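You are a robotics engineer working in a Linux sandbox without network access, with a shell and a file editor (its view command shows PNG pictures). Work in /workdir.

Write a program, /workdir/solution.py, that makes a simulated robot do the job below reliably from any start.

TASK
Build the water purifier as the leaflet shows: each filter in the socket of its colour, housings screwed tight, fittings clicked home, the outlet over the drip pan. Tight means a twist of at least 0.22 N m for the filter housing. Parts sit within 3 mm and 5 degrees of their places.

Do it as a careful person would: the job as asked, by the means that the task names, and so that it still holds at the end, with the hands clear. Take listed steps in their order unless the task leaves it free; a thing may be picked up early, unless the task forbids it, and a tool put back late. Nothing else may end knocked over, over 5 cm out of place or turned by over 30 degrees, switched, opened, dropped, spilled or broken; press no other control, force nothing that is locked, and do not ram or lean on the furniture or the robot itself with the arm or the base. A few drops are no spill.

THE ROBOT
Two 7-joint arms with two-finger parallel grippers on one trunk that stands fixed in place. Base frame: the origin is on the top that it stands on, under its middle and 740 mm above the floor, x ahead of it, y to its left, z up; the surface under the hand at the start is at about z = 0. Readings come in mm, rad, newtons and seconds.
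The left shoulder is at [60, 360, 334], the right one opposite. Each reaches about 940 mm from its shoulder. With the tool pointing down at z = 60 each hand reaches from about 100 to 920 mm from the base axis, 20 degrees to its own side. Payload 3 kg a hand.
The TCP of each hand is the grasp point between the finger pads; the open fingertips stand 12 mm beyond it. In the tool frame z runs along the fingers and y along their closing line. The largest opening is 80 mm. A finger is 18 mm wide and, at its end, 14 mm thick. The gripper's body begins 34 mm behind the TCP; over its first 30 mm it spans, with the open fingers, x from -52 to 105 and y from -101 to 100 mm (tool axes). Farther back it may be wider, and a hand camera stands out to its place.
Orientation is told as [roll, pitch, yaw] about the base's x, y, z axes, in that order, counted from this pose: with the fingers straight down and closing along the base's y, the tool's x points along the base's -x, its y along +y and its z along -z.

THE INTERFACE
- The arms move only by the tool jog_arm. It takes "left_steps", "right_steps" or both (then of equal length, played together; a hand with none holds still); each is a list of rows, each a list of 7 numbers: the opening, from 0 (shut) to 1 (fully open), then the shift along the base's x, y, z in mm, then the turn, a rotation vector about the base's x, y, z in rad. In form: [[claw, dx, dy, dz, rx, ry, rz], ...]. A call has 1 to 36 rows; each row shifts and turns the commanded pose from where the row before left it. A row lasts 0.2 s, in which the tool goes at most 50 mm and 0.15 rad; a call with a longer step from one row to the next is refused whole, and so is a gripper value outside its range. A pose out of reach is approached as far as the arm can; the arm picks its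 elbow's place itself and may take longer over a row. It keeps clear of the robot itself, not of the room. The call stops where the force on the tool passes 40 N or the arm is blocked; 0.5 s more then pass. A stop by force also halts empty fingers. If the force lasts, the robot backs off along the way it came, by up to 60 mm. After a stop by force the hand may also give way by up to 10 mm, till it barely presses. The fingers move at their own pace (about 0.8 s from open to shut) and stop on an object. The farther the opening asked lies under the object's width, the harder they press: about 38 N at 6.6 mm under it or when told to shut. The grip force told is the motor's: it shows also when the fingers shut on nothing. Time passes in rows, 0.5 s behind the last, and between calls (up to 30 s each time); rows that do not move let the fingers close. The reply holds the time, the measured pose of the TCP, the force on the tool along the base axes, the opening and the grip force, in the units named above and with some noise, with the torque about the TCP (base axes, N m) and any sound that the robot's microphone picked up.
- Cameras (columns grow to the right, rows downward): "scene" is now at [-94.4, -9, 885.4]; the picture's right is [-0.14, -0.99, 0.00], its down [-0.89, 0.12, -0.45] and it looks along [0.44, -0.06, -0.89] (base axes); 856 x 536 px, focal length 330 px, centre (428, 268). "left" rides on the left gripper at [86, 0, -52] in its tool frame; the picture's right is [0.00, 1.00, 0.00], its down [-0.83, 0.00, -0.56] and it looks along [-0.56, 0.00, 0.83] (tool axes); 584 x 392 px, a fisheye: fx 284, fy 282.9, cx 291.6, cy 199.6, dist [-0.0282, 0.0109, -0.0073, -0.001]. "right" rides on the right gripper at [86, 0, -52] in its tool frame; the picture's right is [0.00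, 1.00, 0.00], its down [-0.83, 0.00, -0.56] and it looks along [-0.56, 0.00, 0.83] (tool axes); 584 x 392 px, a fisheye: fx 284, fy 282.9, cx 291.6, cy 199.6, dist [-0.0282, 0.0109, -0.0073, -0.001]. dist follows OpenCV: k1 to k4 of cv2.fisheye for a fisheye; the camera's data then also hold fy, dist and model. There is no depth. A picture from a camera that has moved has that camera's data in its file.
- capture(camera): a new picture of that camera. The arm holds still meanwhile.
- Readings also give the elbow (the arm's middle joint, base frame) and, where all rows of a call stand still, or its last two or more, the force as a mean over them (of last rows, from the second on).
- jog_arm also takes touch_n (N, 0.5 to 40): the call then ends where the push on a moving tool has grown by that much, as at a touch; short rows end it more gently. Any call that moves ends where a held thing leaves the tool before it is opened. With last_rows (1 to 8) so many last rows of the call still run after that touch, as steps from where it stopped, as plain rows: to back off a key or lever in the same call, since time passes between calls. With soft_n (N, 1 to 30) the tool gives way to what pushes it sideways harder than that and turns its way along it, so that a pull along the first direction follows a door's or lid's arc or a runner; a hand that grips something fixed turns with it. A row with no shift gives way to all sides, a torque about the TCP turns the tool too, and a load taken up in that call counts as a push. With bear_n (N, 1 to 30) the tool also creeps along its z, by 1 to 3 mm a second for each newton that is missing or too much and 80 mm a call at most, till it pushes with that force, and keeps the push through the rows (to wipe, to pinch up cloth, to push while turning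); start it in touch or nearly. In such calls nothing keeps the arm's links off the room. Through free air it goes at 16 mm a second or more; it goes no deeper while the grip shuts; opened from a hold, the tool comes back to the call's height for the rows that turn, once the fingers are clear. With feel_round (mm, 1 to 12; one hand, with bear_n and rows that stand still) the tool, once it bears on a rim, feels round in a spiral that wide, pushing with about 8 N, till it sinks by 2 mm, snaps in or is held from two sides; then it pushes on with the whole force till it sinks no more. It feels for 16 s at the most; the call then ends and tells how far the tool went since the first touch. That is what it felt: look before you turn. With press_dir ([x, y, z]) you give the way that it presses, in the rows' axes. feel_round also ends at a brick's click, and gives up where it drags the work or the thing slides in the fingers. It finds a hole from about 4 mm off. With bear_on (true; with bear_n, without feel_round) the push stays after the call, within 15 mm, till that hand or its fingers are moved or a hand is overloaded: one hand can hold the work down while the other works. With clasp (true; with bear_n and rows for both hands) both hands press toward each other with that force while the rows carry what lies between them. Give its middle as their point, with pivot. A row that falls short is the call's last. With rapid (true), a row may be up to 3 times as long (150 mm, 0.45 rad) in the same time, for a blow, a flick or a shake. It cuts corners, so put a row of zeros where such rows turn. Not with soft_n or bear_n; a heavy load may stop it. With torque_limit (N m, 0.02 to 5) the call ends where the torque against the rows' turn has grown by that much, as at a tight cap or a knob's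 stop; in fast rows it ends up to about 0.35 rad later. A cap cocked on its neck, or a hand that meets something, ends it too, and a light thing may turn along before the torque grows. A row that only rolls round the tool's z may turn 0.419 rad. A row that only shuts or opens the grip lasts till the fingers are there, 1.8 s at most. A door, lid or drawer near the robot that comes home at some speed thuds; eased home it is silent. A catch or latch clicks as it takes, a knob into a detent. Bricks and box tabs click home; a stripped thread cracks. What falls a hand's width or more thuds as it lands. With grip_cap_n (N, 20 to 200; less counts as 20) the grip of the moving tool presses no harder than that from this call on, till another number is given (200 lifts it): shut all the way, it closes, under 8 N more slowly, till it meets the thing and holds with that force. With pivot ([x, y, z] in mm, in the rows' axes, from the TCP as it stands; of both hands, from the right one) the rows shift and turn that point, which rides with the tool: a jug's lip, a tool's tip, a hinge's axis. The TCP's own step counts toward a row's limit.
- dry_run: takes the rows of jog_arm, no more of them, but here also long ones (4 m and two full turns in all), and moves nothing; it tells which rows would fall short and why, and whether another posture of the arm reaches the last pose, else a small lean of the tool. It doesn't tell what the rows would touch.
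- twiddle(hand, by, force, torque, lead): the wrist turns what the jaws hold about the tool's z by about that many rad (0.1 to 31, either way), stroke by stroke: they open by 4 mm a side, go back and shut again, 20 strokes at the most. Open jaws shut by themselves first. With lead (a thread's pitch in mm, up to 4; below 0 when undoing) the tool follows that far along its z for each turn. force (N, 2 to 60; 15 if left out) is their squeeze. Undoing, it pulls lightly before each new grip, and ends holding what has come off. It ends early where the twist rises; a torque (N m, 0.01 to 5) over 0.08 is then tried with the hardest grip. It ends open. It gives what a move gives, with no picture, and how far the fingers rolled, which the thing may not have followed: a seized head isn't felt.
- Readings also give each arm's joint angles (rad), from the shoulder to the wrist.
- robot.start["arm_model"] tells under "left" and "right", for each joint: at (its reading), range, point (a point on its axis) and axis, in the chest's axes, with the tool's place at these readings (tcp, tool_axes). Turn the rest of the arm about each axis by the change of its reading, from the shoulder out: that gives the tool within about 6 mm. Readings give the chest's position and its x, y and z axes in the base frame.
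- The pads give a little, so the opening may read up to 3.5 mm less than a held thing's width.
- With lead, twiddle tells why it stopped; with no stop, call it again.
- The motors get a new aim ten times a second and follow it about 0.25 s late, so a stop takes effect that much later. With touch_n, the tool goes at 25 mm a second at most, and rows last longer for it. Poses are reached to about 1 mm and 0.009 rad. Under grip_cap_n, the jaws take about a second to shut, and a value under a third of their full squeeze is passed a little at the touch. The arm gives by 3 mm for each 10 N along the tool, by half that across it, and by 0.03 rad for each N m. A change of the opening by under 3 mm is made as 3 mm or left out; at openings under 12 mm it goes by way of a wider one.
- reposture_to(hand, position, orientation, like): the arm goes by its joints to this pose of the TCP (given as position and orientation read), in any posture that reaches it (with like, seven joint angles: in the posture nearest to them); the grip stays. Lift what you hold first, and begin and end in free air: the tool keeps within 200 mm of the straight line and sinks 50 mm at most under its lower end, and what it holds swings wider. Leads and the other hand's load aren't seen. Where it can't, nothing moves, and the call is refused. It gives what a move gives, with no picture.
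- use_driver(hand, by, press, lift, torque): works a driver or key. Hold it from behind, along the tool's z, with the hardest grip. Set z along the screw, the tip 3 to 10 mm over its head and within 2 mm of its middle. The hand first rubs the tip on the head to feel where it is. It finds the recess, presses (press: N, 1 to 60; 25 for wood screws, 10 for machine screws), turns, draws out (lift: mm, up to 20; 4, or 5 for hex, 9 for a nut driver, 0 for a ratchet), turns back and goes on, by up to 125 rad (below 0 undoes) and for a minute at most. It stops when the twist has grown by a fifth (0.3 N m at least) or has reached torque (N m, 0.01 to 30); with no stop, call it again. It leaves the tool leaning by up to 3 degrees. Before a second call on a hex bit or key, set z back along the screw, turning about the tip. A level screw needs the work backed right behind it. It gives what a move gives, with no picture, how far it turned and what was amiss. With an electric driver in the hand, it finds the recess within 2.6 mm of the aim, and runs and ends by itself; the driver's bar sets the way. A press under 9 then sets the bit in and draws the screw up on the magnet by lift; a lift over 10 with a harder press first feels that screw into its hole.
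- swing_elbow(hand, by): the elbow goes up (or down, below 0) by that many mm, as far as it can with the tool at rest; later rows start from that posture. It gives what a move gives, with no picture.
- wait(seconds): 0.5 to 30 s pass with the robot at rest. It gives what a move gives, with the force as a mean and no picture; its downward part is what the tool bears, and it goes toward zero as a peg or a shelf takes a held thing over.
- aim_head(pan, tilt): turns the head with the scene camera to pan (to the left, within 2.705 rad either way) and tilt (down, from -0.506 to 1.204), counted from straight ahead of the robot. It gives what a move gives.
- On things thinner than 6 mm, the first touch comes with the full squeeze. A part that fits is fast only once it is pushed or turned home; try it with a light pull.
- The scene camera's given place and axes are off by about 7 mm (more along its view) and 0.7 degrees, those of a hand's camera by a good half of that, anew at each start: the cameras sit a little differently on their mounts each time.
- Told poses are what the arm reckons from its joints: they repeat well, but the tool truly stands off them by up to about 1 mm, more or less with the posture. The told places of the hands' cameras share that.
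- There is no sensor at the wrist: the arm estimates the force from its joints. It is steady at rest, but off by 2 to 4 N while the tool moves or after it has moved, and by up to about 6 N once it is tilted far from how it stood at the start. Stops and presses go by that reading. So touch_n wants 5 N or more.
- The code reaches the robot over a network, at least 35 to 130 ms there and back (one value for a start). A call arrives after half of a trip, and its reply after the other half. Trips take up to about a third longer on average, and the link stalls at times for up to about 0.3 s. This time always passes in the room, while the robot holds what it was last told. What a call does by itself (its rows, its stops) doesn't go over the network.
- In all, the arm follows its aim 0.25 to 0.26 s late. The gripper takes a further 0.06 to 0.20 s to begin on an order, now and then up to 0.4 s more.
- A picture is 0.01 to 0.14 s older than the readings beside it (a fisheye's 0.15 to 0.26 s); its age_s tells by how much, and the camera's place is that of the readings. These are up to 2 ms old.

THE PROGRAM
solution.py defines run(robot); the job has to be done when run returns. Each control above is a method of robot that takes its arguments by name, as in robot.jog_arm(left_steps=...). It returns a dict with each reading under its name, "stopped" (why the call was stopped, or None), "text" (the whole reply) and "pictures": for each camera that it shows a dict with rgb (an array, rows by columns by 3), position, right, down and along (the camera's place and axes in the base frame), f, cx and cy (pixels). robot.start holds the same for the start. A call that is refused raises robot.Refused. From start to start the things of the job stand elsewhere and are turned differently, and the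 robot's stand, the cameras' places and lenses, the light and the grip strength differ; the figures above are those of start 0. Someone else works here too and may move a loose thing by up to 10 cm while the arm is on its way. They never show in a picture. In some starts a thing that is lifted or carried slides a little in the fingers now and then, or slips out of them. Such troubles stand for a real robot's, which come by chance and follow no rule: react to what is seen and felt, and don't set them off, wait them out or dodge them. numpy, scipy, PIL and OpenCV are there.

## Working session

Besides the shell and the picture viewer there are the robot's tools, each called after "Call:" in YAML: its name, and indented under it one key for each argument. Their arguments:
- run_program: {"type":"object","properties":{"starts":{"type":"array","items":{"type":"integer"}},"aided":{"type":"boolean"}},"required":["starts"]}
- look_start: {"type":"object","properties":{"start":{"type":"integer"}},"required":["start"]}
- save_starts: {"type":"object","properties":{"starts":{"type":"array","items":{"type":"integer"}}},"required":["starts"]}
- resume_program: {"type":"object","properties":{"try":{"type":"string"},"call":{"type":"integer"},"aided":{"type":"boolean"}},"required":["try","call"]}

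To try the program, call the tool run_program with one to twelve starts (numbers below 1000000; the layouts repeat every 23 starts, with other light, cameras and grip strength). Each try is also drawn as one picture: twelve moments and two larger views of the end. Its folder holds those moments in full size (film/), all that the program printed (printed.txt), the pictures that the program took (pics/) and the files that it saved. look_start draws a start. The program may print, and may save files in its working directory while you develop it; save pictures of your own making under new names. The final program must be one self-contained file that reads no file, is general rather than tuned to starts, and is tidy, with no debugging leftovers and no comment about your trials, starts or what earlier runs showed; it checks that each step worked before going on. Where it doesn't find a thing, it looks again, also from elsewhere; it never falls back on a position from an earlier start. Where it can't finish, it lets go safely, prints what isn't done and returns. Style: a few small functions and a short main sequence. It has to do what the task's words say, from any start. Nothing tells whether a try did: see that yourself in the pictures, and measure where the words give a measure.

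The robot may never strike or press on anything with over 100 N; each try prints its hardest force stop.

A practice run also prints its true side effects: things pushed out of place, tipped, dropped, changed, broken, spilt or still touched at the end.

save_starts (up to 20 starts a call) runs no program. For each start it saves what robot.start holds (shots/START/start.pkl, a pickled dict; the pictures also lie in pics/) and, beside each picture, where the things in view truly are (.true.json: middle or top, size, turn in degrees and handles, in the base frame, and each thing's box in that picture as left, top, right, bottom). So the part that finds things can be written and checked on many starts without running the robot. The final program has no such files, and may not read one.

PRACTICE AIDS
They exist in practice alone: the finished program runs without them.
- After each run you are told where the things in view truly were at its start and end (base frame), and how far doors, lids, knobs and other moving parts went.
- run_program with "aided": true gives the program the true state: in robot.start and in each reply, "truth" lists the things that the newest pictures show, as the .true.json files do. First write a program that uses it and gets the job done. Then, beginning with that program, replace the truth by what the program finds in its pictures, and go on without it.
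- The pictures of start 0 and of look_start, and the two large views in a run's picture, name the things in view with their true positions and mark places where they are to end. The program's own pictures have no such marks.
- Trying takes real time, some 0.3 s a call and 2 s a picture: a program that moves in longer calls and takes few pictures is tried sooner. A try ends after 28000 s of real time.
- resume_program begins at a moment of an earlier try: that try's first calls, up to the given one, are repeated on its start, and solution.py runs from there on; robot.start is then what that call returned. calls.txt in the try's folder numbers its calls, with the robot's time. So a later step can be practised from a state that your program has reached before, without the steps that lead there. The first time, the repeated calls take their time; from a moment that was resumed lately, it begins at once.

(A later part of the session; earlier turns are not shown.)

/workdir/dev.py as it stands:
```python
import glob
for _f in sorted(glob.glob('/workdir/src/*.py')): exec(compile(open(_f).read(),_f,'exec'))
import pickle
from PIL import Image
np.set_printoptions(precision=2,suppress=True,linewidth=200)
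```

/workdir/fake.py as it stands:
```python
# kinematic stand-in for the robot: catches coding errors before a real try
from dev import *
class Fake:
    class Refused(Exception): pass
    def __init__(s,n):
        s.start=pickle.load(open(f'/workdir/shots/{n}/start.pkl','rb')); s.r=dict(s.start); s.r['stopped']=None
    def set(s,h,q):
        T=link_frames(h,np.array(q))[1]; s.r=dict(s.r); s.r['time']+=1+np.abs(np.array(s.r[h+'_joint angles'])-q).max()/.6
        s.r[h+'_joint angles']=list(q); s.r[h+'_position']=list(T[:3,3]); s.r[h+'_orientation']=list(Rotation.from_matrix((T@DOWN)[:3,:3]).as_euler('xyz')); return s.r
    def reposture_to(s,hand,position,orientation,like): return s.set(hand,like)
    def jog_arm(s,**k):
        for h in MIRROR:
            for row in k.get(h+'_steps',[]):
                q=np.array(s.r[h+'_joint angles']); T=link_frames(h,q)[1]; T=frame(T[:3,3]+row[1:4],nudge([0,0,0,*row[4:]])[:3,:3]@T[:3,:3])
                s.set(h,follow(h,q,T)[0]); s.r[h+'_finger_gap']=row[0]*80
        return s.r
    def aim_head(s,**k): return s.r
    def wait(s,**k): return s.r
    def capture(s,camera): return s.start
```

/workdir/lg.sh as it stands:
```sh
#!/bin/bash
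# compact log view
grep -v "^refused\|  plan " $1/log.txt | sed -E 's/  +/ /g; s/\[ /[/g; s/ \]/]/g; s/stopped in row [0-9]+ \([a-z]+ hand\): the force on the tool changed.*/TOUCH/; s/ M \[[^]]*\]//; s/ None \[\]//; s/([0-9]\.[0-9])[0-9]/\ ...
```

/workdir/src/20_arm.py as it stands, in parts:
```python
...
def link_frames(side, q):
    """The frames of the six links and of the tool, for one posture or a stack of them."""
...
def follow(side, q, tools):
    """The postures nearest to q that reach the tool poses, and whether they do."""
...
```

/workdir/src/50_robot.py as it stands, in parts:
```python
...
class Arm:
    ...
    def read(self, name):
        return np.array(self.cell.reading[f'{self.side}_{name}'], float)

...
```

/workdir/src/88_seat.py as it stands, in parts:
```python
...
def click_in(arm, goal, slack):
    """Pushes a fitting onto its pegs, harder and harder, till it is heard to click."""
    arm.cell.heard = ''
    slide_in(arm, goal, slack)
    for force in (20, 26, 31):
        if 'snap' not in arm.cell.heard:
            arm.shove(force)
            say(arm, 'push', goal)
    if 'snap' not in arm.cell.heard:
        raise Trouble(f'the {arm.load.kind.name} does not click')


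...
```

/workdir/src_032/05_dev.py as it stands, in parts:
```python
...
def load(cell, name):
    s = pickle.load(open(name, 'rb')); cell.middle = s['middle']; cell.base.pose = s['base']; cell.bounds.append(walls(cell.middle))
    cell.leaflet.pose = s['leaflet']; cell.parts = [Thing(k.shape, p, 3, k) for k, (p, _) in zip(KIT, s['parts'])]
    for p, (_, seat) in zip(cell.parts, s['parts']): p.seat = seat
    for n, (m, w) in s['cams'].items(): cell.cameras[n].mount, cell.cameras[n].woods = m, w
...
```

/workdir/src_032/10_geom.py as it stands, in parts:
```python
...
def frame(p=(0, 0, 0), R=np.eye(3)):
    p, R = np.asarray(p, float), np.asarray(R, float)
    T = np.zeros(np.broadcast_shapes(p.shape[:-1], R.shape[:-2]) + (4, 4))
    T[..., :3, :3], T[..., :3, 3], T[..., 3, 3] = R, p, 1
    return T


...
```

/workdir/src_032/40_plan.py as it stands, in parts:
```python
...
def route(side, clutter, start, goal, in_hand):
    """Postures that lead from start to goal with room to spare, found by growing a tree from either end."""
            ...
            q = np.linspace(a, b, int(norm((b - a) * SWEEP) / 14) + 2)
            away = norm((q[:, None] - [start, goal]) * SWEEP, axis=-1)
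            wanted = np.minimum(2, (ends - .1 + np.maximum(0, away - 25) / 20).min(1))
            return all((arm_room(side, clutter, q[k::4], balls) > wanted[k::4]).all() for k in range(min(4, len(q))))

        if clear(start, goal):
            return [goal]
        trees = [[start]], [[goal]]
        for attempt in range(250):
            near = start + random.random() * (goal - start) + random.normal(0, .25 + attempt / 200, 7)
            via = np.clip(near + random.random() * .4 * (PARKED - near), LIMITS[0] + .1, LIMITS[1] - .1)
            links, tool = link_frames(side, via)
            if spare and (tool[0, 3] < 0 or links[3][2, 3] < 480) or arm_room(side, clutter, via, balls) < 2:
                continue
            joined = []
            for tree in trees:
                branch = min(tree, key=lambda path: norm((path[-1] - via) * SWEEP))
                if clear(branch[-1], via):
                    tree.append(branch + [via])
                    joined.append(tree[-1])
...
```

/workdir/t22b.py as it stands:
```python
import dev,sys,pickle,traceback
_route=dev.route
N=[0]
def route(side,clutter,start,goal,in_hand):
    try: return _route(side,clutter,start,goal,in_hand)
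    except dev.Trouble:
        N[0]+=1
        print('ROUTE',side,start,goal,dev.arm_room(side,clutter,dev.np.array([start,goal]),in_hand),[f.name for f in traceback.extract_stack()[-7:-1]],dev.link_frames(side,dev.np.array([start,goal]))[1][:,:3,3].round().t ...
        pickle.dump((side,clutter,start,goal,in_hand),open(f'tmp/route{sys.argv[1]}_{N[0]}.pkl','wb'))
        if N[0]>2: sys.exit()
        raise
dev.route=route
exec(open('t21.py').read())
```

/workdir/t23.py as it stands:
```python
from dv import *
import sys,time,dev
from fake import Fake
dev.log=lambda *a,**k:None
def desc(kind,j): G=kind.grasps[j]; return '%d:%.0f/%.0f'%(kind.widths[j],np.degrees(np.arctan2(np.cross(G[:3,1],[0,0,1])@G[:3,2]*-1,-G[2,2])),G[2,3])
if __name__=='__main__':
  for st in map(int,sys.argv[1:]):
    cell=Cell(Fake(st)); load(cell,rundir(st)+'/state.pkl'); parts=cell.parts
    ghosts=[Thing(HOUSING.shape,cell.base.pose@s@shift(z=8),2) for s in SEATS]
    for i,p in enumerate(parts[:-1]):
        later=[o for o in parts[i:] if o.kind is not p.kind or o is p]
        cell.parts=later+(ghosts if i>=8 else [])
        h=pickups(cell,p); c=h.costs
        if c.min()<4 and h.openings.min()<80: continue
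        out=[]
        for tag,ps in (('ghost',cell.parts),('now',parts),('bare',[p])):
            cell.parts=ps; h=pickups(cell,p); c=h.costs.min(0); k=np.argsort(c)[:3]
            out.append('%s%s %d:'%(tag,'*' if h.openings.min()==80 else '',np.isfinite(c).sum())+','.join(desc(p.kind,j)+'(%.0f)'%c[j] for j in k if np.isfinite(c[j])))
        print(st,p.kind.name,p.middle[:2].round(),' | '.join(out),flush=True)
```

```bash
cd /workdir; diff t21.py t22b.py; rm -f tmp/route*; (timeout 550 python t22b.py 17 5 > tmp/r1.txt 2>&1 &) ; timeout 550 python t22b.py 10 5 > tmp/r2.txt 2>&1; sleep 5; cat tmp/r1.txt tmp/r2.txt; ls tmp/route*
```

```text
1,29c1,13
< # offline rehearsal with a kinematic stand-in: vision and contact stubbed out
< from t23 import *
< import fake
< class F2(Fake):
<     def __init__(s,n): super().__init__(n); s.r['text']=''; s.cell=None; s.calls=0
<     def jog_arm(s,**k):
<         r=super().jog_arm(**k); s.calls+=1
<         for a in s.cell.arms:
<             if s.r[a.side+'_finger_gap']==0: s.r[a.side+'_finger_gap']=s.width
<         s.r['text']='heard: snap'; s.r['stopped']=None; return s.r
<     def twiddle(s,**k): return dict(s.r,text='fingers rolled: 15.5',stopped='twist')
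< out=[]
< def take2(cell,part,hold,start):
<     cell.robot.width=part.kind.widths[hold[1]]
<     out.append(' %s:%s%s%s%s(%.0f)'%(part.kind.name.split()[-1][:3],'RL'[hold[0]],desc(part.kind,hold[1]) if start.costs[hold]>3 or start.hover<90 else '','*'*int(start.openings.min()==80),'_'*(start.hover<90),start.costs[hold])); return _take(cell,part,hold,start)
< _take=dev.take; dev.take=take2
< dev.sight_part=lambda *a:np.eye(4); dev.check_neighbours=dev.watch_load=dev.confirm=dev.say=dev.note=dev.save=dev.search=lambda *a:None
< dev.truth_at=lambda *a:None; dev.sight_seat=lambda arm,view,goal:goal; dev.seems_moved=lambda *a:False; dev.refind_base=lambda *a:None; Cell.look=lambda *a:None
< dev.log=lambda *a,**k: out.append(' ['+str(a[1])+']') if a[0] in('!!','  walled in') else None
< for st in map(int,sys.argv[1:]):
<     r=F2(st); cell=r.cell=Cell(r); load(cell,rundir(st)+'/state.pkl'); t0=time.time(); out.clear()
<     for a in cell.arms: cell.reading=r.set(a.side,PARKED)
<     o=cell.parts[-1]
<     if o.pose[2,2]<.5:
<         rest=OUTLET.rests[1 if o.pose[2,1]>0 else 2]; R=o.pose[:3,:3]@rest[:3,:3].T; o.pose=frame(o.pose[:3,3]*(1,1,0),rot(2,np.arctan2(R[1,0],R[0,0])))@rest
<     try:
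<         for step in leaflet_steps(SEATS): carry_out(cell,step)
<     except Trouble as e: out.append(' FAILED '+step.name)
<     print(st,'%.0fs'%(time.time()-t0),''.join(out),flush=True)
---
> import dev,sys,pickle,traceback
> _route=dev.route
> N=[0]
> def route(side,clutter,start,goal,in_hand):
>     try: return _route(side,clutter,start,goal,in_hand)
>     except dev.Trouble:
>         N[0]+=1
>         print('ROUTE',side,start,goal,dev.arm_room(side,clutter,dev.np.array([start,goal]),in_hand),[f.name for f in traceback.extract_stack()[-7:-1]],dev.link_frames(side,dev.np.array([start,goal]))[1][:,:3,3].round().tolist(),flush=True)
>         pickle.dump((side,clutter,start,goal,in_hand),open(f'tmp/route{sys.argv[1]}_{N[0]}.pkl','wb'))
>         if N[0]>2: sys.exit()
>         raise
> dev.route=route
> exec(open('t21.py').read())
ROUTE right [0.63 0.91 0.29 1.43 0.84 0.99 1.05] [-0.23 -0.74  1.84  2.86  0.19  0.04  1.38] [4.   2.37] ['install', 'place', 'fetch', 'hover_over', 'use', 'travel'] [[445.0, 260.0, 106.0], [220.0, 5.0, 116.0]]
17 79s  gas:R(1) gas:R(1) gas:R4:-0/16(8) gas:R(1) gas:R(1) fil:R(0) fil:R(1) fil:L(0) fil:R(0) hou:L(1) hou:R(1) hou:L(1) hou:R(1) jum:L(1) jum:R(1) jum:R(0) jum:L(1) jum:R(2) [no free way for the right arm] jum:R(1) jum:L(1) jum:L(1) gau:L(1) kno:L(0) pan:L(0) gri:L(0) out:L(1) out:L(0)
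ROUTE right [ 0.  -0.9  0.   2.1  0.   1.3  0. ] [ 0.46 -0.57  1.42  2.83 -2.47 -0.37 -1.65] [4.   1.63] ['fetch', 'take2', 'take', 'hover_over', 'use', 'travel'] [[386.0, -360.0, 698.0], [16.0, -131.0, 119.0]]
ROUTE right [ 0.   -0.81  0.    1.86  0.    1.46  0.  ] [ 0.46 -0.57  1.42  2.83 -2.47 -0.37 -1.65] [4.   1.63] ['fetch', 'take2', 'take', 'hover_over', 'use', 'travel'] [[371.0, -360.0, 763.0], [16.0, -131.0, 119.0]]
10 79s  gas:R(1) gas:R(1) gas:L(1) gas:L(3) fil:L(1) fil:L(1) fil:R(1) fil:L(0) hou:L(0) hou:R(1) hou:L(1) hou:R57:75/90(7) [no free way for the right arm] hou:R57:75/90(10) [no free way for the right arm] hou:L(1) hou:R(1) jum:L(1) jum:L(3) jum:L(2) jum:R(1) gau:R(0) kno:R(1) pan:L(0) gri:L(0) out:L(1) out:L(1)
ROUTE right [ 1.25  0.69  0.11  1.91 -1.81  1.51 -0.54] [ 0.91  0.46  0.15  1.79 -0.09  0.9  -0.73] [2.64 4.  ] ['install', 'screw_tight', 'approach', 'hover_over', 'use', 'travel'] [[387.0, 205.0, 162.0], [387.0, 205.0, 197.0]]
tmp/route10_1.pkl
tmp/route10_2.pkl
tmp/route10_3.pkl
tmp/route17_1.pkl
```

```bash
cd /workdir; cat > t66.py <<'E'
from dev import *
import time,glob,sys
for f in sorted(glob.glob('tmp/route*.pkl')):
    side,clutter,start,goal,in_hand=pickle.load(open(f,'rb')); res=[]
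    for k in range(int(sys.argv[1])):
        t=time.time()
        try: n=len(route(side,clutter,start,goal,in_hand))
        except Trouble: n=0
        res.append((n,round(time.time()-t,1)))
    print(f,res,flush=True)
E
python t66.py 4
python - <<'E'
def sub(f,a,b):
    s=open(f).read(); assert s.count(a)==1,(f,a,s.count(a)); open(f,'w').write(s.replace(a,b))
sub('src/40_plan.py',"""        for attempt in range(250):
            near = start + random.random() * (goal - start) + random.normal(0, .25 + attempt / 200, 7)
            via = np.clip(near + random.random() * .4 * (PARKED - near), LIMITS[0] + .1, LIMITS[1] - .1)
""","""        for attempt in range(300):
            if attempt % 5 < 3:
                near = start + random.random() * (goal - start) + random.normal(0, .25 + attempt / 250, 7)
                via = near + random.random() * .4 * (PARKED - near)
            else:
                tip = trees[attempt % 2][random.integers(len(trees[attempt % 2]))][-1]
                via = follow(side, tip, frame(random.normal((0, 0, 80), 60)) @ link_frames(side, tip)[1])[0]
            via = np.clip(via, LIMITS[0] + .1, LIMITS[1] - .1)
""")
E
python t66.py 4
```

```text
tmp/route10_1.pkl [(0, 2.8), (0, 2.8), (0, 2.6), (0, 2.7)]
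tmp/route10_2.pkl [(0, 2.7), (0, 2.8), (0, 2.6), (0, 2.6)]
tmp/route10_3.pkl [(0, 2.1), (0, 1.9), (2, 1.9), (2, 1.9)]
tmp/route17_1.pkl [(0, 3.2), (3, 2.8), (3, 2.9), (3, 2.1)]
tmp/route10_1.pkl [(0, 4.2), (0, 4.0), (0, 4.0), (0, 3.9)]
tmp/route10_2.pkl [(0, 4.0), (0, 4.0), (0, 4.0), (0, 4.0)]
tmp/route10_3.pkl [(3, 0.4), (3, 0.2), (3, 0.2), (3, 0.1)]
tmp/route17_1.pkl [(3, 1.8), (3, 3.6), (3, 1.7), (3, 2.6)]
```

Call:
resume_program:
  try: "029_start27"
  call: 450
  aided: true

```text
start 27: the program ran to its end; ended at 1554 s after 368 calls; force stops 0; side effects: none; picture: runs/033_start27/film.png
truly, at the start (base frame, mm): purifier base middle [330.0, 246.0, 31.0], turned -89.0 degrees; gasket middle [246.0, 776.0, 4.0], turned 65.0 degrees; sediment filter middle [459.0, -132.0, 48.0], turned -170.0 degrees; gasket middle [151.0, 244.0, 4.0], turned 134.0 degrees; carbon filter middle [383.0, 491.0, 48.0], turned 166.0 degrees; gasket middle [338.0, 635.0, 4.0], turned -111.0 degrees; membrane filter middle [451.0, 548.0, 48.0], turned -141.0 degrees; gasket middle [274.0, -36.0, 4.0], turned -178.0 degrees; mineral filter middle [419.0, -188.0, 48.0], turned 94.0 degrees; drip pan middle [505.0, 39.0, 9.0], turned 168.0 degrees; drip grid middle [509.0, 261.0, 10.0], turned 131.0 degrees; filter housing middle [528.0, 491.0, 29.0], turned -93.0 degrees; filter housing middle [502.0, 154.0, 29.0], turned 159.0 degrees; filter housing middle [479.0, 356.0, 29.0], turned -92.0 degrees; filter housing middle [567.0, -154.0, 29.0], turned -57.0 degrees; pressure gauge middle [145.0, 59.0, 13.0], turned -162.0 degrees
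truly, at the end (base frame, mm): purifier base middle [328.0, 247.0, 31.0], turned -89.0 degrees; gasket middle [379.0, 293.0, 44.0], turned 66.0 degrees; sediment filter middle [378.0, 383.0, 88.0], turned -139.0 degrees; gasket middle [383.0, 112.0, 44.0], turned 59.0 degrees; carbon filter middle [379.0, 293.0, 88.0], turned 152.0 degrees; gasket middle [381.0, 202.0, 44.0], turned 162.0 degrees; membrane filter middle [381.0, 203.0, 88.0], turned -170.0 degrees; gasket middle [377.0, 382.0, 44.0], turned -86.0 degrees; mineral filter middle [384.0, 112.0, 89.0], turned 110.0 degrees; drip pan middle [270.0, 121.0, 49.0], turned 91.0 degrees; drip grid middle [270.0, 121.0, 54.0], turned 91.0 degrees; filter housing middle [379.0, 293.0, 99.0], turned 148.0 degrees; filter housing middle [381.0, 203.0, 98.0], turned 160.0 degrees; filter housing middle [382.0, 113.0, 98.0], turned 141.0 degrees; filter housing middle [377.0, 383.0, 99.0], turned 178.0 degrees; pressure gauge middle [267.0, 386.0, 53.0], turned 125.0 degrees
```

```bash
cd /workdir; ./lg.sh runs/033_start27 190 | head -150
```

```text
STEP jumper 1 t1008
 take jumper left t1008 grasp 5 w 57 lean 47 hover 90 open 72
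 sight jumper [0.9 0.4] [-0.3 1.1 0.0] 
 gap 57.4 18.8 [0.3 0.1 0.0 -0.2 -0.0 0.0]
 lifted 55.9 34.1
 held 0.5 0.4 0.5 [0. 0. 0.] [0. -0. -0.] fit pick 
 down t1038 [-0.9 -2.0 4.4 -0.0 -0.1 0.0] F [2.3 0.6 1.2] gap 55.9 TOUCH
 sight jumper [0.6] [-1.7 -0.7 0.0] 
 take jumper right t1042 grasp 1 w 57 lean 12 hover 90 open 72
 sight jumper [0.9] [2.0 1.0 0.0] 
 gap 58.1 18.3 [0.3 -0.1 0.1 -0.0 0.0 0.1]
 lifted 57.8 39.1
 held 0.5 0.5 0.6 [0. 0. 0.] [0. 0. 0.] fit pick 
 whole 0.7 n15 z110 [-0.2 -0.1] true [0.3 0.1] -0.3
 close 0.5 [0.0 0.1 0.1]
 touch t1074 [-0.2 0.4 1.6 0.0 0.1 -0.2] F [-0.2 -0.4 3.2] gap 57.8 TOUCH
 bear t1076 [-0.4 0.5 1.4 0.0 0.1 -0.2] F [0.5 -3.3 10.] gap 57.8
 push t1078 [-0.4 0.7 1.5 0.0 0.0 -0.2] F [-0.9 -0.8 3.4] gap 57.8 TOUCH
 push t1082 [-0.4 0.7 1.5 0.0 0.0 -0.2] F [-0.3 -1.2 3.3] gap 57.8 TOUCH
 * jog_arm t1086 ['heard: snap']
 push t1086 [0.2 0.6 0.0 -0.0 -0.2 -0.2] F [-1.8 -12.7 24.8] gap 57.8 None ['heard: snap']
 base 0.7 [0.3 -0.1 -0.0] true [0.3 0.1] -0.3
 sits 0.7 [-0.0 -0.4 1.3 0.1 0.1 -0.1]
STEP jumper 2 t1091
 take jumper left t1091 grasp 5 w 57 lean 47 hover 90 open 72
 sight jumper [0.9 0.4] [0.3 -0.5 0.0] 
 gap 56.2 17.6 [-0.1 0.3 -0.3 -0.0 -0.0 -0.0]
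 lifted 55.9 38.7
 posture [-0.3 0.0 0.1 2.2 -0.0 1.1 -0.3] [0.2 -0.0 0.0 1.9 -0.1 1.0 -0.7] [-0.1 -0.0 0.3 1.9 -0.1 1.0 -0.7]
 held 0.5 0.5 0.6 [0. 0. 0.] [0. -0. -0.] fit pick 
 down t1133 [0.1 -0.8 3.3 -0.0 -0.1 0.0] F [2.8 1.1 0.8] gap 55.9 TOUCH
 sight jumper [0.6] [0.5 0.8 0.0] 
 take jumper right t1137 grasp 1 w 57 lean 12 hover 90 open 72
 sight jumper [0.9] [1.8 1.1 0.1] 
 gap 58.1 17.8 [0.0 -0.2 -0.4 -0.0 0.2 0.0]
 lifted 57.8 38.6
 posture [0.8 0.0 0.3 2.0 -0.2 0.9 1.2] [1.1 -0. 0.0 2.3 -0.2 0.7 1.4] [0.8 0. 0.3 2.3 -0.2 0.7 1.4]
 held 0.5 0.5 0.6 [0. 0. 0.] [0. -0. -0.] fit pick 
 whole 0.6 n13 z112 [-0.2 0.1] true [0.3 0.1] -0.3
 close 0.5 [-0.1 -0.1 0.3]
 touch t1170 [0.0 0. 0.8 -0.0 0.1 0.2] F [0.2 0.5 0.8] gap 57.8 TOUCH
 bear t1171 [-0.3 0.0 0.5 0.0 0.2 0.2] F [0.7 -0.8 8.] gap 57.8
 push t1174 [-0.3 0.0 0.6 0.1 0.1 0.2] F [-0.6 0.2 2.4] gap 57.8 TOUCH
 * jog_arm t1178 TOUCH
 push t1178 [-0.1 0.3 -0.7 0.1 0.1 0.1] F [0.2 -0.5 1.1] gap 57.8 TOUCH
 base 0.8 [0.3 -0.1 -0.1] true [0.3 0.1] -0.3
 sits 0.6 [0.0 -0.4 0.9 0.4 0.1 -0.1]
STEP jumper 3 t1182
 take jumper left t1182 grasp 5 w 57 lean 47 hover 90 open 72
 sight jumper [0.9 0.4] [0.1 0.5 0.0] 
 gap 56.2 19.1 [0.2 0.2 -0.7 0. -0.0 0.1]
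 lifted 55.9 38.6
 held 0.6 0.6 0.8 [0. 0. 0.] [-0. 0. 0.] fit pick 
 whole 0.1 n18 z60 [1.0 0.1] true [0.3 0.1] -0.3
 close 0.2 [0.1 0.2 -0.0]
 touch t1223 [0.0 0.4 10.0 0.0 0.1 0.1] F [3.5 -3.3 2.3] gap 55.9 TOUCH
 bear t1225 [0.3 0.0 3.6 0.0 0.1 0.1] F [2.8 -0.8 0.1] gap 55.9
 * jog_arm t1227 TOUCH
 push t1227 [0.2 -0.0 1.4 0.0 0.3 0.0] F [3. -0.6 3.3] gap 55.9 TOUCH
 base 0.6 [0.6 4.2 -0.8] true [0.3 0.1] -0.3
 refind base 0.9 [0.2 0.2 -0.0 0. -0. -0.2]
 true [0. 0.3] -0.1
 sits 0.5 [0.0 -0.0 0.4 -0.2 0.1 0.4]
STEP gauge t1254
 take gauge right t1254 grasp 2 w 40 lean 15 hover 90 open 55
 sight gauge [0.7] [0.3 -1.3 0.0] err [1.4 -0.5 0.]
 gap 38.8 40.3 [-0.1 -0.9 0.5 -0.1 -0.2 0.1]
 lifted 38.8 40.7
 held 0.6 0.5 0.6 [0. 0. 0.] [-0. -0. -0.] fit err [-0.4 0.8 0.1] pick err [-0.4 0.8 0.1]
 whole 0.8 n42 z153 [0.5 0.3] true [0. 0.3] -0.1
 close 0.5 [1.1 -0.9 0.0]
 touch t1280 [-0.6 0.6 9.5 0.1 0.0 -0.0] F [-3.1 1.8 0.6] gap 38.8 TOUCH
 bear t1281 [-0.6 1.3 4.5 0.2 0.2 -0.0] F [-3.7 3. 1.1] gap 38.8
 push t1285 [-0.5 1.7 1.0 0.3 0.0 -0.0] F [-5.6 -1.4 13.2] gap 38.8
 * jog_arm t1288 TOUCH
 push t1288 [-1.2 2. 0.2 0.1 -0.0 0.0] F [-2.6 3.7 -1.] gap 38.8 TOUCH
 base 0.8 [-0.1 -0.0 0.0] true [0. 0.3] -0.1
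 sits 0.5 [-0.5 1.1 -0.8 -1.1 -0.1 0.]
 truth pressure gauge [-0.3 -0.3 13.1] yaw 125.0 tilt 0 [40.0, 66.0]
STEP knob t1292
 take knob left t1292 grasp 1 w 32 lean 12 hover 90 open 47
 sight knob [0.8] [0.4 0.8 -0.0] 
 gap 30.8 39.7 [0.0 0.0 0.2 -0.0 -0.0 0.2]
 lifted 30.8 40.0
 held 0.7 0.0 0.7 [-1.5 0.4 2.2] [-0.2 -0.0 0.8] fit pick 
 whole 0.7 n42 z110 [-1.0 1.7] true [0. 0.3] -0.1
 close 0.5 [0.1 1.1 0.0]
 touch t1326 [-1.0 -0.4 0.7 -0.0 -0.0 0.0] F [-1.2 -1.4 1.4] gap 30.8 TOUCH
 bear t1328 [-1.1 -0.3 0.6 0.0 -0.1 0.0] F [-1. -1.2 8.] gap 30.8
 * jog_arm t1330 TOUCH
 push t1330 [-1.2 -0.3 -0.2 0.0 -0.0 0.0] F [-0.1 -2.9 -0.4] gap 30.8 TOUCH
 base 0.7 [-2.0 -0.4 0.0] true [0. 0.3] -0.1
 refind base 0.9 [-0.0 0.1 -0.0 0.0 -0. 0.]
 true [-0.1 0.3] -0.1
 sits 0.9 [-0.2 -0.5 -0.9 -0.1 -0.7 0.]
STEP drip pan t1358
 take drip pan right t1358 grasp 1 w 71 lean 12 hover 90 open 80
 sight drip pan [0.8] [-1.3 1.8 -0.0] err [0.1 1.3 -0.1]
 gap 70.3 39.7 [-0.2 0.1 0.0 0.2 0.0 -0.0]
 lifted 70.3 40.0
 held 0.6 0.6 0.7 [0. 0. 0.] [0. -0. 0.] fit err [0.3 0.1 -1.3] pick err [0.3 0.1 -1.3]
 whole 0.5 n26 z109 [2.5 1.3] true [-0.1 0.3] -0.1
 close 0.4 [0.0 0.3 0.1]
 touch t1387 [-0.7 -0.0 4.7 -0.1 0.1 0.1] F [-0.1 1.2 1.] gap 70.3 TOUCH
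 bear t1388 [-1.7 0.5 4.1 -0.1 0.9 0.2] F [-0.3 2. 8.] gap 70.3
 touch t1391 [0.7 -0.2 4.5 -0.1 0.0 0.1] F [-0.5 0.5 2.5] gap 70.3 TOUCH
 bear t1393 [0.0 -0.1 4.2 0.3 0.1 0.0] F [-2.2 -2.6 9.2] gap 70.3
 touch t1396 [-0.0 -0.2 4.6 -0.1 0.0 0.0] F [0.6 1.4 1.6] gap 70.3 TOUCH
 bear t1397 [-0.0 -0.4 4.4 -0.5 0.0 -0.1] F [0. -4. 9.8] gap 70.3
 touch t1400 [-1.0 0.3 4.9 0.0 -0.3 -0.1] F [0.4 -0.9 0.7] gap 70.3 TOUCH
 bear t1401 [-1.1 0.3 4.5 0.0 0.4 0.4] F [0.8 0.2 5.9] gap 70.3
 touch t1404 [-0.7 -0.4 4.5 -0.0 0.1 -0.1] F [0.6 0.1 1.6] gap 70.3 TOUCH
 bear t1406 [-0.9 -0.8 4.3 -0.3 0.0 -0.0] F [-0.9 -1.9 12.7] gap 70.3
 touch t1409 [-0.4 -0.4 4.5 0.3 0.1 -0.0] F [-0.6 0.7 2.6] gap 70.3 TOUCH
 bear t1410 [-0.2 -0.5 4.5 0.3 0.4 -0.1] F [-1.9 -0.9 7.9] gap 70.3
 touch t1414 [-0.2 0.4 -0.9 0.0 0.3 -0.1] F [-0.8 0.8 3.1] gap 70.3 TOUCH
 bear t1415 [-0.3 0.3 -0.9 -0.0 0.3 -0.0] F [-1.3 -2.6 9.5] gap 70.3
 base 0.8 [-0.6 1.8 0.] true [-0.1 0.3] -0.1
 refind base 0.9 [0.0 -0.1 -0.1 0.0 0. 0.0]
 true [0.1 0.3] -0.1
 sits 0.5 [0.5 0.0 -0.5 0.0 -0.2 0.4]
 truth drip pan [0.6 -0.2 9.0] yaw 91.0 tilt 0 [40.0, 58.0]
STEP drip grid t1436
 take drip grid right t1436 grasp 0 w 62 lean 0 hover 90 open 77
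 sight drip grid [0.9] [-0.4 0.0 -0.0] err [-0.8 0.3 0.1]
 gap 60.8 39.5 [0.0 -0.4 -0.1 0.1 -0.1 -0.1]
 lifted 60.8 39.6
 held 0.8 0.0 0.8 [0.0 0.0 0.3] [0.1 -0.5 0.0] fit err [0.3 -0.1 -0.9] pick err [0.1 -0.1 -0.6]
 whole 0.7 n29 z145 [1.5 0.6] true [0.1 0.3] -0.1
 close 0.5 [0.0 0.2 0.0]
 touch t1464 [-0.7 0.2 -2.6 0.0 0.0 0.2] F [-1.4 -1.1 1.7] gap 60.8 TOUCH
 bear t1466 [-0.7 0.4 -2.8 0.0 0.1 0.2] F [-2.3 -0.5 8.3] gap 60.8
 base 0.8 [-0.5 1.0 0.0] true [0.1 0.3] -0.1
 sits 0.8 [-0.6 0.7 -0.6 0.5 -0.1 0.0]
 truth drip pan [-0.3 0.7 5.0] yaw 91.0 tilt 0 [40.0, 58.0]
 truth drip grid [-0.3 0.7 10.0] yaw 91.0 tilt 0 [44.0, 64.0]
STEP outlet t1470
 take outlet left t1470 grasp 20 w 9 lean 42 hover 90 open 24
 sight outlet [0.8 0.1] [0.5 0.5 -0.0] 
 gap 8.4 40.0 [0.0 -0.0 -0.1 0.1 -0.0 -0.0]
 lifted 8.4 40.1
 held 0.6 0.4 0.6 [0. 0. 0.] [0. -0. -0.] fit pick 
 down t1506 [-0.1 0.1 -0.5 -0.1 0.0 0.0] F [0.3 0.5 2.8] gap 8.4 TOUCH
 sight outlet [0.5] [-1.0 0.6 -0.0] 
 take outlet right t1510 grasp 29 w 9 lean 0 hover 90 open 24
 sight outlet [0.8] [0.4 -0.2 -0.0] 
 gap 8.7 40.0 [0.4 -0.1 0.5 0.1 -0.1 -0.1]
 lifted 8.7 39.7
 held 0.5 0.4 0.6 [0. 0. 0.] [0. 0. 0.] fit pick 
 whole 0.7 n17 z232 [0.1 -0.4] true [0.1 0.3] -0.1
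```

View /workdir/runs/033_start27/film.png

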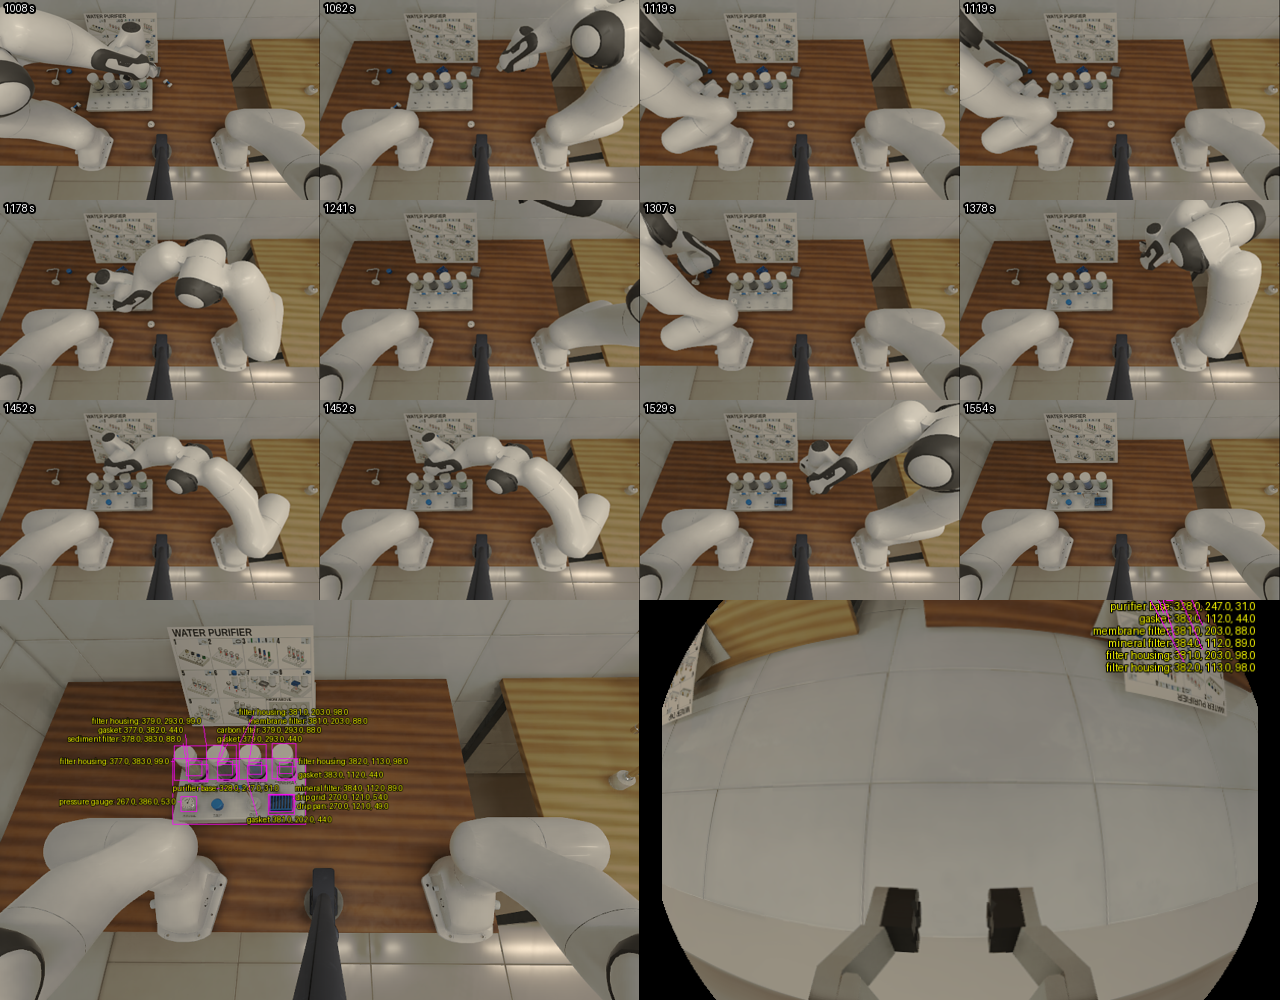

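```bash
cd /workdir; sed -i 's/for force in (20, 26, 31):/for force in (20, 26, 31, 36):/' src/88_seat.py; printf "import sys; sys.path.insert(0,'/workdir')\nfrom dev import *\n" > solution.py; cat dev.py lg.sh
```

```text
import glob
for _f in sorted(glob.glob('/workdir/src/*.py')): exec(compile(open(_f).read(),_f,'exec'))
import pickle
from PIL import Image
np.set_printoptions(precision=2,suppress=True,linewidth=200)
#!/bin/bash
# compact log view
grep -v "^refused\|  plan " $1/log.txt | sed -E 's/  +/ /g; s/\[ /[/g; s/ \]/]/g; s/stopped in row [0-9]+ \([a-z]+ hand\): the force on the tool changed.*/TOUCH/; s/ M \[[^]]*\]//; s/ None \[\]//; s/([0-9]\.[0-9])[0-9]/\1/g' | cut -c1-${2:-170}
```

Call:
run_program:
  starts: [29,34,43,45,47,49]
  aided: true

```text
start 29: the program did not end by itself; ended at 478 s after 278 calls; force stops 0; side effects: none; picture: runs/034_start29/film.png
truly, at the start (base frame, mm): purifier base middle [345.0, -21.0, 31.0], turned -90.0 degrees; gasket middle [377.0, 234.0, 4.0], turned -77.0 degrees; sediment filter middle [211.0, -330.0, 48.0], turned -86.0 degrees; gasket middle [125.0, -9.0, 4.0], turned -47.0 degrees; carbon filter middle [280.0, 307.0, 48.0], turned 18.0 degrees; gasket middle [468.0, 383.0, 4.0], turned -127.0 degrees; membrane filter middle [498.0, 12.0, 48.0], turned 101.0 degrees; gasket middle [307.0, -320.0, 4.0], turned 39.0 degrees; mineral filter middle [495.0, -61.0, 48.0], turned 86.0 degrees; drip pan middle [587.0, -338.0, 9.0], turned 83.0 degrees; drip grid middle [517.0, 289.0, 10.0], turned -17.0 degrees; filter housing middle [361.0, 398.0, 29.0], turned 121.0 degrees; filter housing middle [452.0, -267.0, 29.0], turned 171.0 degrees; filter housing middle [180.0,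 474.0, 29.0], turned -46.0 degrees; filter housing middle [387.0, -432.0, 29.0], turned 111.0 degrees; pressure gauge middle [69.0, -184.0, 13.0], turned -3.0 degrees
truly, at the end (base frame, mm): purifier base middle [345.0, -21.0, 31.0], turned -90.0 degrees; gasket middle [398.0, 113.0, 44.0], turned -69.0 degrees; sediment filter middle [211.0, -330.0, 48.0], turned -86.0 degrees; gasket middle [112.0, -59.0, 4.0], turned -48.0 degrees; carbon filter middle [280.0, 307.0, 48.0], turned 18.0 degrees; gasket middle [397.0, 24.0, 44.0], turned -157.0 degrees; membrane filter middle [498.0, 12.0, 48.0], turned 101.0 degrees; gasket middle [396.0, -67.0, 56.0], turned 141.0 degrees; mineral filter middle [495.0, -61.0, 48.0], turned 86.0 degrees; drip pan middle [587.0, -338.0, 9.0], turned 83.0 degrees; drip grid middle [517.0, 289.0, 10.0], turned -17.0 degrees; filter housing middle [361.0, 398.0, 29.0], turned 121.0 degrees; filter housing middle [452.0, -267.0, 29.0], turned 171.0 degrees; filter housing middle [180.0, 474.0, 29.0], turned -46.0 degrees; filter housing middle [387.0, -432.0, 29.0], turned 111.0 degrees; pressure gauge middle [69.0, -184.0, 13.0], turned -3.0 degrees

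start 34: the program ran to its end; ended at 2982 s after 1737 calls; force stops 0; side effects: none; picture: runs/034_start34/film.png
truly, at the start (base frame, mm): purifier base middle [335.0, 150.0, 31.0], turned -90.0 degrees; gasket middle [153.0, 244.0, 4.0], turned 131.0 degrees; sediment filter middle [498.0, -34.0, 48.0], turned 88.0 degrees; gasket middle [174.0, -84.0, 4.0], turned -17.0 degrees; carbon filter middle [522.0, 299.0, 48.0], turned -50.0 degrees; gasket middle [362.0, 589.0, 4.0], turned -40.0 degrees; membrane filter middle [416.0, 472.0, 48.0], turned 49.0 degrees; gasket middle [121.0, -176.0, 4.0], turned 122.0 degrees; mineral filter middle [210.0, -283.0, 48.0], turned -100.0 degrees; drip pan middle [527.0, -113.0, 9.0], turned 1.0 degrees; drip grid middle [583.0, 461.0, 10.0], turned 134.0 degrees; filter housing middle [263.0, 451.0, 29.0], turned 14.0 degrees; filter housing middle [418.0, -102.0, 29.0], turned 85.0 degrees; filter housing middle [239.0, 545.0, 29.0], turned -1.0 degrees; filter housing middle [473.0, -232.0, 29.0], turned 117.0 degrees; pressure gauge middle [336.0, -174.0, 13.0], turned 34.0 degrees
truly, at the end (base frame, mm): purifier base middle [335.0, 149.0, 31.0], turned -90.0 degrees; gasket middle [387.0, 15.0, 44.0], turned -56.0 degrees; sediment filter middle [387.0, 284.0, 88.0], turned 117.0 degrees; gasket middle [388.0, 285.0, 44.0], turned -11.0 degrees; carbon filter middle [387.0, 194.0, 88.0], turned -64.0 degrees; gasket middle [387.0, 195.0, 44.0], turned -98.0 degrees; membrane filter middle [387.0, 104.0, 88.0], turned 4.0 degrees; gasket middle [388.0, 105.0, 44.0], turned 138.0 degrees; mineral filter middle [387.0, 14.0, 88.0], turned -10.0 degrees; drip pan middle [527.0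, -113.0, 9.0], turned 1.0 degrees; drip grid middle [583.0, 461.0, 10.0], turned 134.0 degrees; filter housing middle [387.0, 14.0, 98.0], turned 107.0 degrees; filter housing middle [387.0, 194.0, 98.0], turned 173.0 degrees; filter housing middle [387.0, 104.0, 98.0], turned 115.0 degrees; filter housing middle [387.0, 284.0, 98.0], turned 67.0 degrees; pressure gauge middle [336.0, -174.0, 13.0], turned 34.0 degrees
Stopped because no way to move the jumper. Not done: jumper 3, gauge, knob, drip pan, drip grid, outlet.

start 43: the program ran to its end; ended at 3279 s after 1857 calls; force stops 4, the hardest at 50 N; side effects: none; picture: runs/034_start43/film.png
truly, at the start (base frame, mm): purifier base middle [345.0, 17.0, 31.0], turned -90.0 degrees; sediment filter middle [598.0, -260.0, 48.0], turned 86.0 degrees; gasket middle [150.0, -28.0, 4.0], turned -133.0 degrees; carbon filter middle [340.0, 282.0, 48.0], turned 91.0 degrees; gasket middle [120.0, 69.0, 4.0], turned 155.0 degrees; membrane filter middle [373.0, 525.0, 48.0], turned 139.0 degrees; gasket middle [373.0, -262.0, 4.0], turned 89.0 degrees; mineral filter middle [129.0, -212.0, 48.0], turned -89.0 degrees; drip pan middle [256.0, -232.0, 9.0], turned 25.0 degrees; drip grid middle [513.0, 256.0, 10.0], turned 26.0 degrees; filter housing middle [252.0, 311.0, 29.0], turned 95.0 degrees; filter housing middle [327.0, -354.0, 29.0], turned -8.0 degrees; filter housing middle [401.0, 439.0, 29.0], turned -22.0 degrees; filter housing middle [218.0, -376.0, 29.0], turned 87.0 degrees; pressure gauge middle [432.0, -460.0, 13.0], turned 88.0 degrees; flow knob middle [492.0, 164.0, 10.0], turned -9.0 degrees
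truly, at the end (base frame, mm): purifier base middle [345.0, 18.0, 31.0], turned -90.0 degrees; gasket middle [397.0, -117.0, 44.0], turned 130.0 degrees; sediment filter middle [397.0, 153.0, 88.0], turned 116.0 degrees; gasket middle [397.0, 63.0, 44.0], turned -12.0 degrees; carbon filter middle [397.0, 63.0, 88.0], turned 106.0 degrees; gasket middle [397.0, -28.0, 44.0], turned 8.0 degrees; membrane filter middle [397.0, -27.0, 88.0], turned 64.0 degrees; gasket middle [397.0, 153.0, 44.0], turned 90.0 degrees; mineral filter middle [396.0, -117.0, 88.0], turned -13.0 degrees; drip pan middle [284.0, -107.0, 49.0], turned -90.0 degrees; drip grid middle [284.0, -107.0, 54.0], turned 90.0 degrees; filter housing middle [397.0, 153.0, 98.0], turned 143.0 degrees; filter housing middle [397.0, 63.0, 98.0], turned 100.0 degrees; filter housing middle [397.0, -27.0, 98.0], turned -36.0 degrees; filter housing middle [397.0, -117.0, 99.0], turned -162.0 degrees; pressure gauge middle [287.0, 158.0, 53.0], turned 133.0 degrees

start 45: the program ran to its end; ended at 2039 s after 1166 calls; force stops 0; side effects: none; picture: runs/034_start45/film.png
truly, at the start (base frame, mm): purifier base middle [336.0, 258.0, 31.0], turned -91.0 degrees; gasket middle [136.0, 457.0, 4.0], turned -81.0 degrees; sediment filter middle [204.0, -27.0, 48.0], turned -28.0 degrees; gasket middle [509.0, -150.0, 4.0], turned 168.0 degrees; carbon filter middle [157.0, 582.0, 48.0], turned -80.0 degrees; gasket middle [305.0, 514.0, 4.0], turned 58.0 degrees; membrane filter middle [427.0, 524.0, 48.0], turned 106.0 degrees; gasket middle [109.0, -96.0, 4.0], turned 126.0 degrees; mineral filter middle [131.0, 98.0, 48.0], turned -171.0 degrees; drip pan middle [492.0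, 162.0, 9.0], turned -106.0 degrees; drip grid middle [518.0, 301.0, 10.0], turned -132.0 degrees; filter housing middle [202.0, 693.0, 29.0], turned -173.0 degrees; filter housing middle [448.0, -27.0, 29.0], turned 84.0 degrees; filter housing middle [512.0, 414.0, 29.0], turned -89.0 degrees; filter housing middle [283.0, -3.0, 29.0], turned 93.0 degrees; pressure gauge middle [346.0, -124.0, 13.0], turned -84.0 degrees
truly, at the end (base frame, mm): purifier base middle [335.0, 258.0, 31.0], turned -91.0 degrees; gasket middle [385.0, 123.0, 44.0], turned 126.0 degrees; sediment filter middle [388.0, 393.0, 88.0], turned 91.0 degrees; gasket middle [389.0, 392.0, 44.0], turned 138.0 degrees; carbon filter middle [387.0, 303.0, 88.0], turned -126.0 degrees; gasket middle [386.0, 213.0, 44.0], turned -18.0 degrees; membrane filter middle [386.0, 213.0, 88.0], turned 31.0 degrees; gasket middle [387.0, 303.0, 44.0], turned 124.0 degrees; mineral filter middle [385.0, 123.0, 88.0], turned -157.0 degrees; drip pan middle [492.0, 162.0, 9.0], turned -106.0 degrees; drip grid middle [518.0, 301.0, 10.0], turned -132.0 degrees; filter housing middle [386.0, 213.0, 98.0], turned -157.0 degrees; filter housing middle [387.0, 303.0, 98.0], turned -157.0 degrees; filter housing middle [385.0, 123.0, 98.0], turned 173.0 degrees; filter housing middle [388.0, 393.0, 98.0], turned -142.0 degrees; pressure gauge middle [346.0, -123.0, 13.0], turned -84.0 degrees
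Stopped because the left hand was hindered: stopped in row 1 (left hand): the force on the tool changed by as much as was asked; the commanded pose now lies on the row's line, as far along as the tool got. Not done: jumper 2, jumper 3, gauge, knob, drip pan, drip grid, outlet.

start 47: the program did not end by itself; ended at 1073 s after 537 calls; force stops 0; side effects: none; picture: runs/034_start47/film.png
truly, at the start (base frame, mm): purifier base middle [298.0, 139.0, 31.0], turned 178.0 degrees; gasket middle [186.0, 392.0, 4.0], turned 180.0 degrees; sediment filter middle [324.0, -492.0, 48.0], turned -108.0 degrees; gasket middle [212.0, -169.0, 4.0], turned 30.0 degrees; carbon filter middle [370.0, 383.0, 48.0], turned -132.0 degrees; gasket middle [200.0, 513.0, 4.0], turned -73.0 degrees; membrane filter middle [306.0, 590.0, 48.0], turned 104.0 degrees; gasket middle [254.0, -48.0, 4.0], turned 28.0 degrees; mineral filter middle [290.0, -216.0, 48.0], turned 4.0 degrees; drip pan middle [392.0, -85.0, 9.0], turned -83.0 degrees; drip grid middle [310.0, 302.0, 10.0], turned 57.0 degrees; filter housing middle [639.0, 403.0, 29.0], turned -25.0 degrees; filter housing middle [515.0, -259.0, 29.0], turned -136.0 degrees; filter housing middle [344.0, 475.0, 29.0], turned 174.0 degrees; filter housing middle [538.0, -406.0, 29.0], turned 157.0 degrees; pressure gauge middle [126.0, -222.0, 13.0], turned 114.0 degrees
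truly, at the end (base frame, mm): purifier base middle [298.0, 139.0, 31.0], turned 178.0 degrees; gasket middle [186.0, 392.0, 4.0], turned 180.0 degrees; sediment filter middle [324.0, -492.0, 48.0], turned -108.0 degrees; gasket middle [430.0, 82.0, 44.0], turned 91.0 degrees; carbon filter middle [370.0, 383.0, 48.0], turned -132.0 degrees; gasket middle [200.0, 513.0, 4.0], turned -73.0 degrees; membrane filter middle [306.0, 590.0, 48.0], turned 104.0 degrees; gasket middle [341.0, 85.0, 44.0], turned 18.0 degrees; mineral filter middle [290.0, -216.0, 48.0], turned 4.0 degrees; drip pan middle [392.0, -85.0, 9.0], turned -83.0 degrees; drip grid middle [310.0, 302.0, 10.0], turned 57.0 degrees; filter housing middle [639.0, 403.0, 29.0], turned -25.0 degrees; filter housing middle [515.0, -259.0, 29.0], turned -136.0 degrees; filter housing middle [344.0, 475.0, 29.0], turned 174.0 degrees; filter housing middle [538.0, -406.0, 29.0], turned 157.0 degrees; pressure gauge middle [126.0, -222.0, 13.0], turned 114.0 degrees

start 49: the program ran to its end; ended at 2726 s after 1483 calls; force stops 1, the hardest at 40 N; side effects: none; picture: runs/034_start49/film.png
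truly, at the start (base frame, mm): purifier base middle [335.0, -150.0, 31.0], turned -90.0 degrees; gasket middle [160.0, -138.0, 4.0], turned -60.0 degrees; sediment filter middle [552.0, -435.0, 48.0], turned 127.0 degrees; gasket middle [512.0, -344.0, 4.0], turned 65.0 degrees; carbon filter middle [369.0, 320.0, 48.0], turned 115.0 degrees; gasket middle [326.0, 178.0, 4.0], turned 176.0 degrees; membrane filter middle [461.0, 409.0, 48.0], turned -14.0 degrees; gasket middle [242.0, -458.0, 4.0], turned -24.0 degrees; mineral filter middle [373.0, -603.0, 48.0], turned 40.0 degrees; drip pan middle [496.0, -146.0, 9.0], turned 80.0 degrees; drip grid middle [469.0, 239.0, 10.0], turned 122.0 degrees; filter housing middle [514.0, 19.0, 29.0], turned 29.0 degrees; filter housing middle [538.0, -529.0, 29.0], turned 13.0 degrees; filter housing middle [67.0, 202.0, 29.0], turned -170.0 degrees; pressure gauge middle [329.0, -460.0, 13.0], turned 32.0 degrees; flow knob middle [192.0, -257.0, 10.0], turned 131.0 degrees
truly, at the end (base frame, mm): purifier base middle [333.0, -150.0, 31.0], turned -90.0 degrees; gasket middle [386.0, -194.0, 44.0], turned -13.0 degrees; sediment filter middle [385.0, -15.0, 88.0], turned -142.0 degrees; gasket middle [386.0, -105.0, 44.0], turned 95.0 degrees; carbon filter middle [385.0, -105.0, 88.0], turned 85.0 degrees; gasket middle [385.0, -15.0, 44.0], turned 145.0 degrees; membrane filter middle [386.0, -195.0, 88.0], turned -104.0 degrees; gasket middle [386.0, -285.0, 44.0], turned 20.0 degrees; mineral filter middle [386.0, -285.0, 88.0], turned -141.0 degrees; drip pan middle [272.0, -274.0, 49.0], turned 90.0 degrees; drip grid middle [273.0, -274.0, 54.0], turned 90.0 degrees; filter housing middle [385.0, -15.0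, 98.0], turned -143.0 degrees; filter housing middle [386.0, -195.0, 98.0], turned 159.0 degrees; filter housing middle [386.0, -285.0, 99.0], turned -162.0 degrees; filter housing middle [385.0, -105.0, 98.0], turned 160.0 degrees; pressure gauge middle [275.0, -10.0, 53.0], turned 166.0 degrees
```

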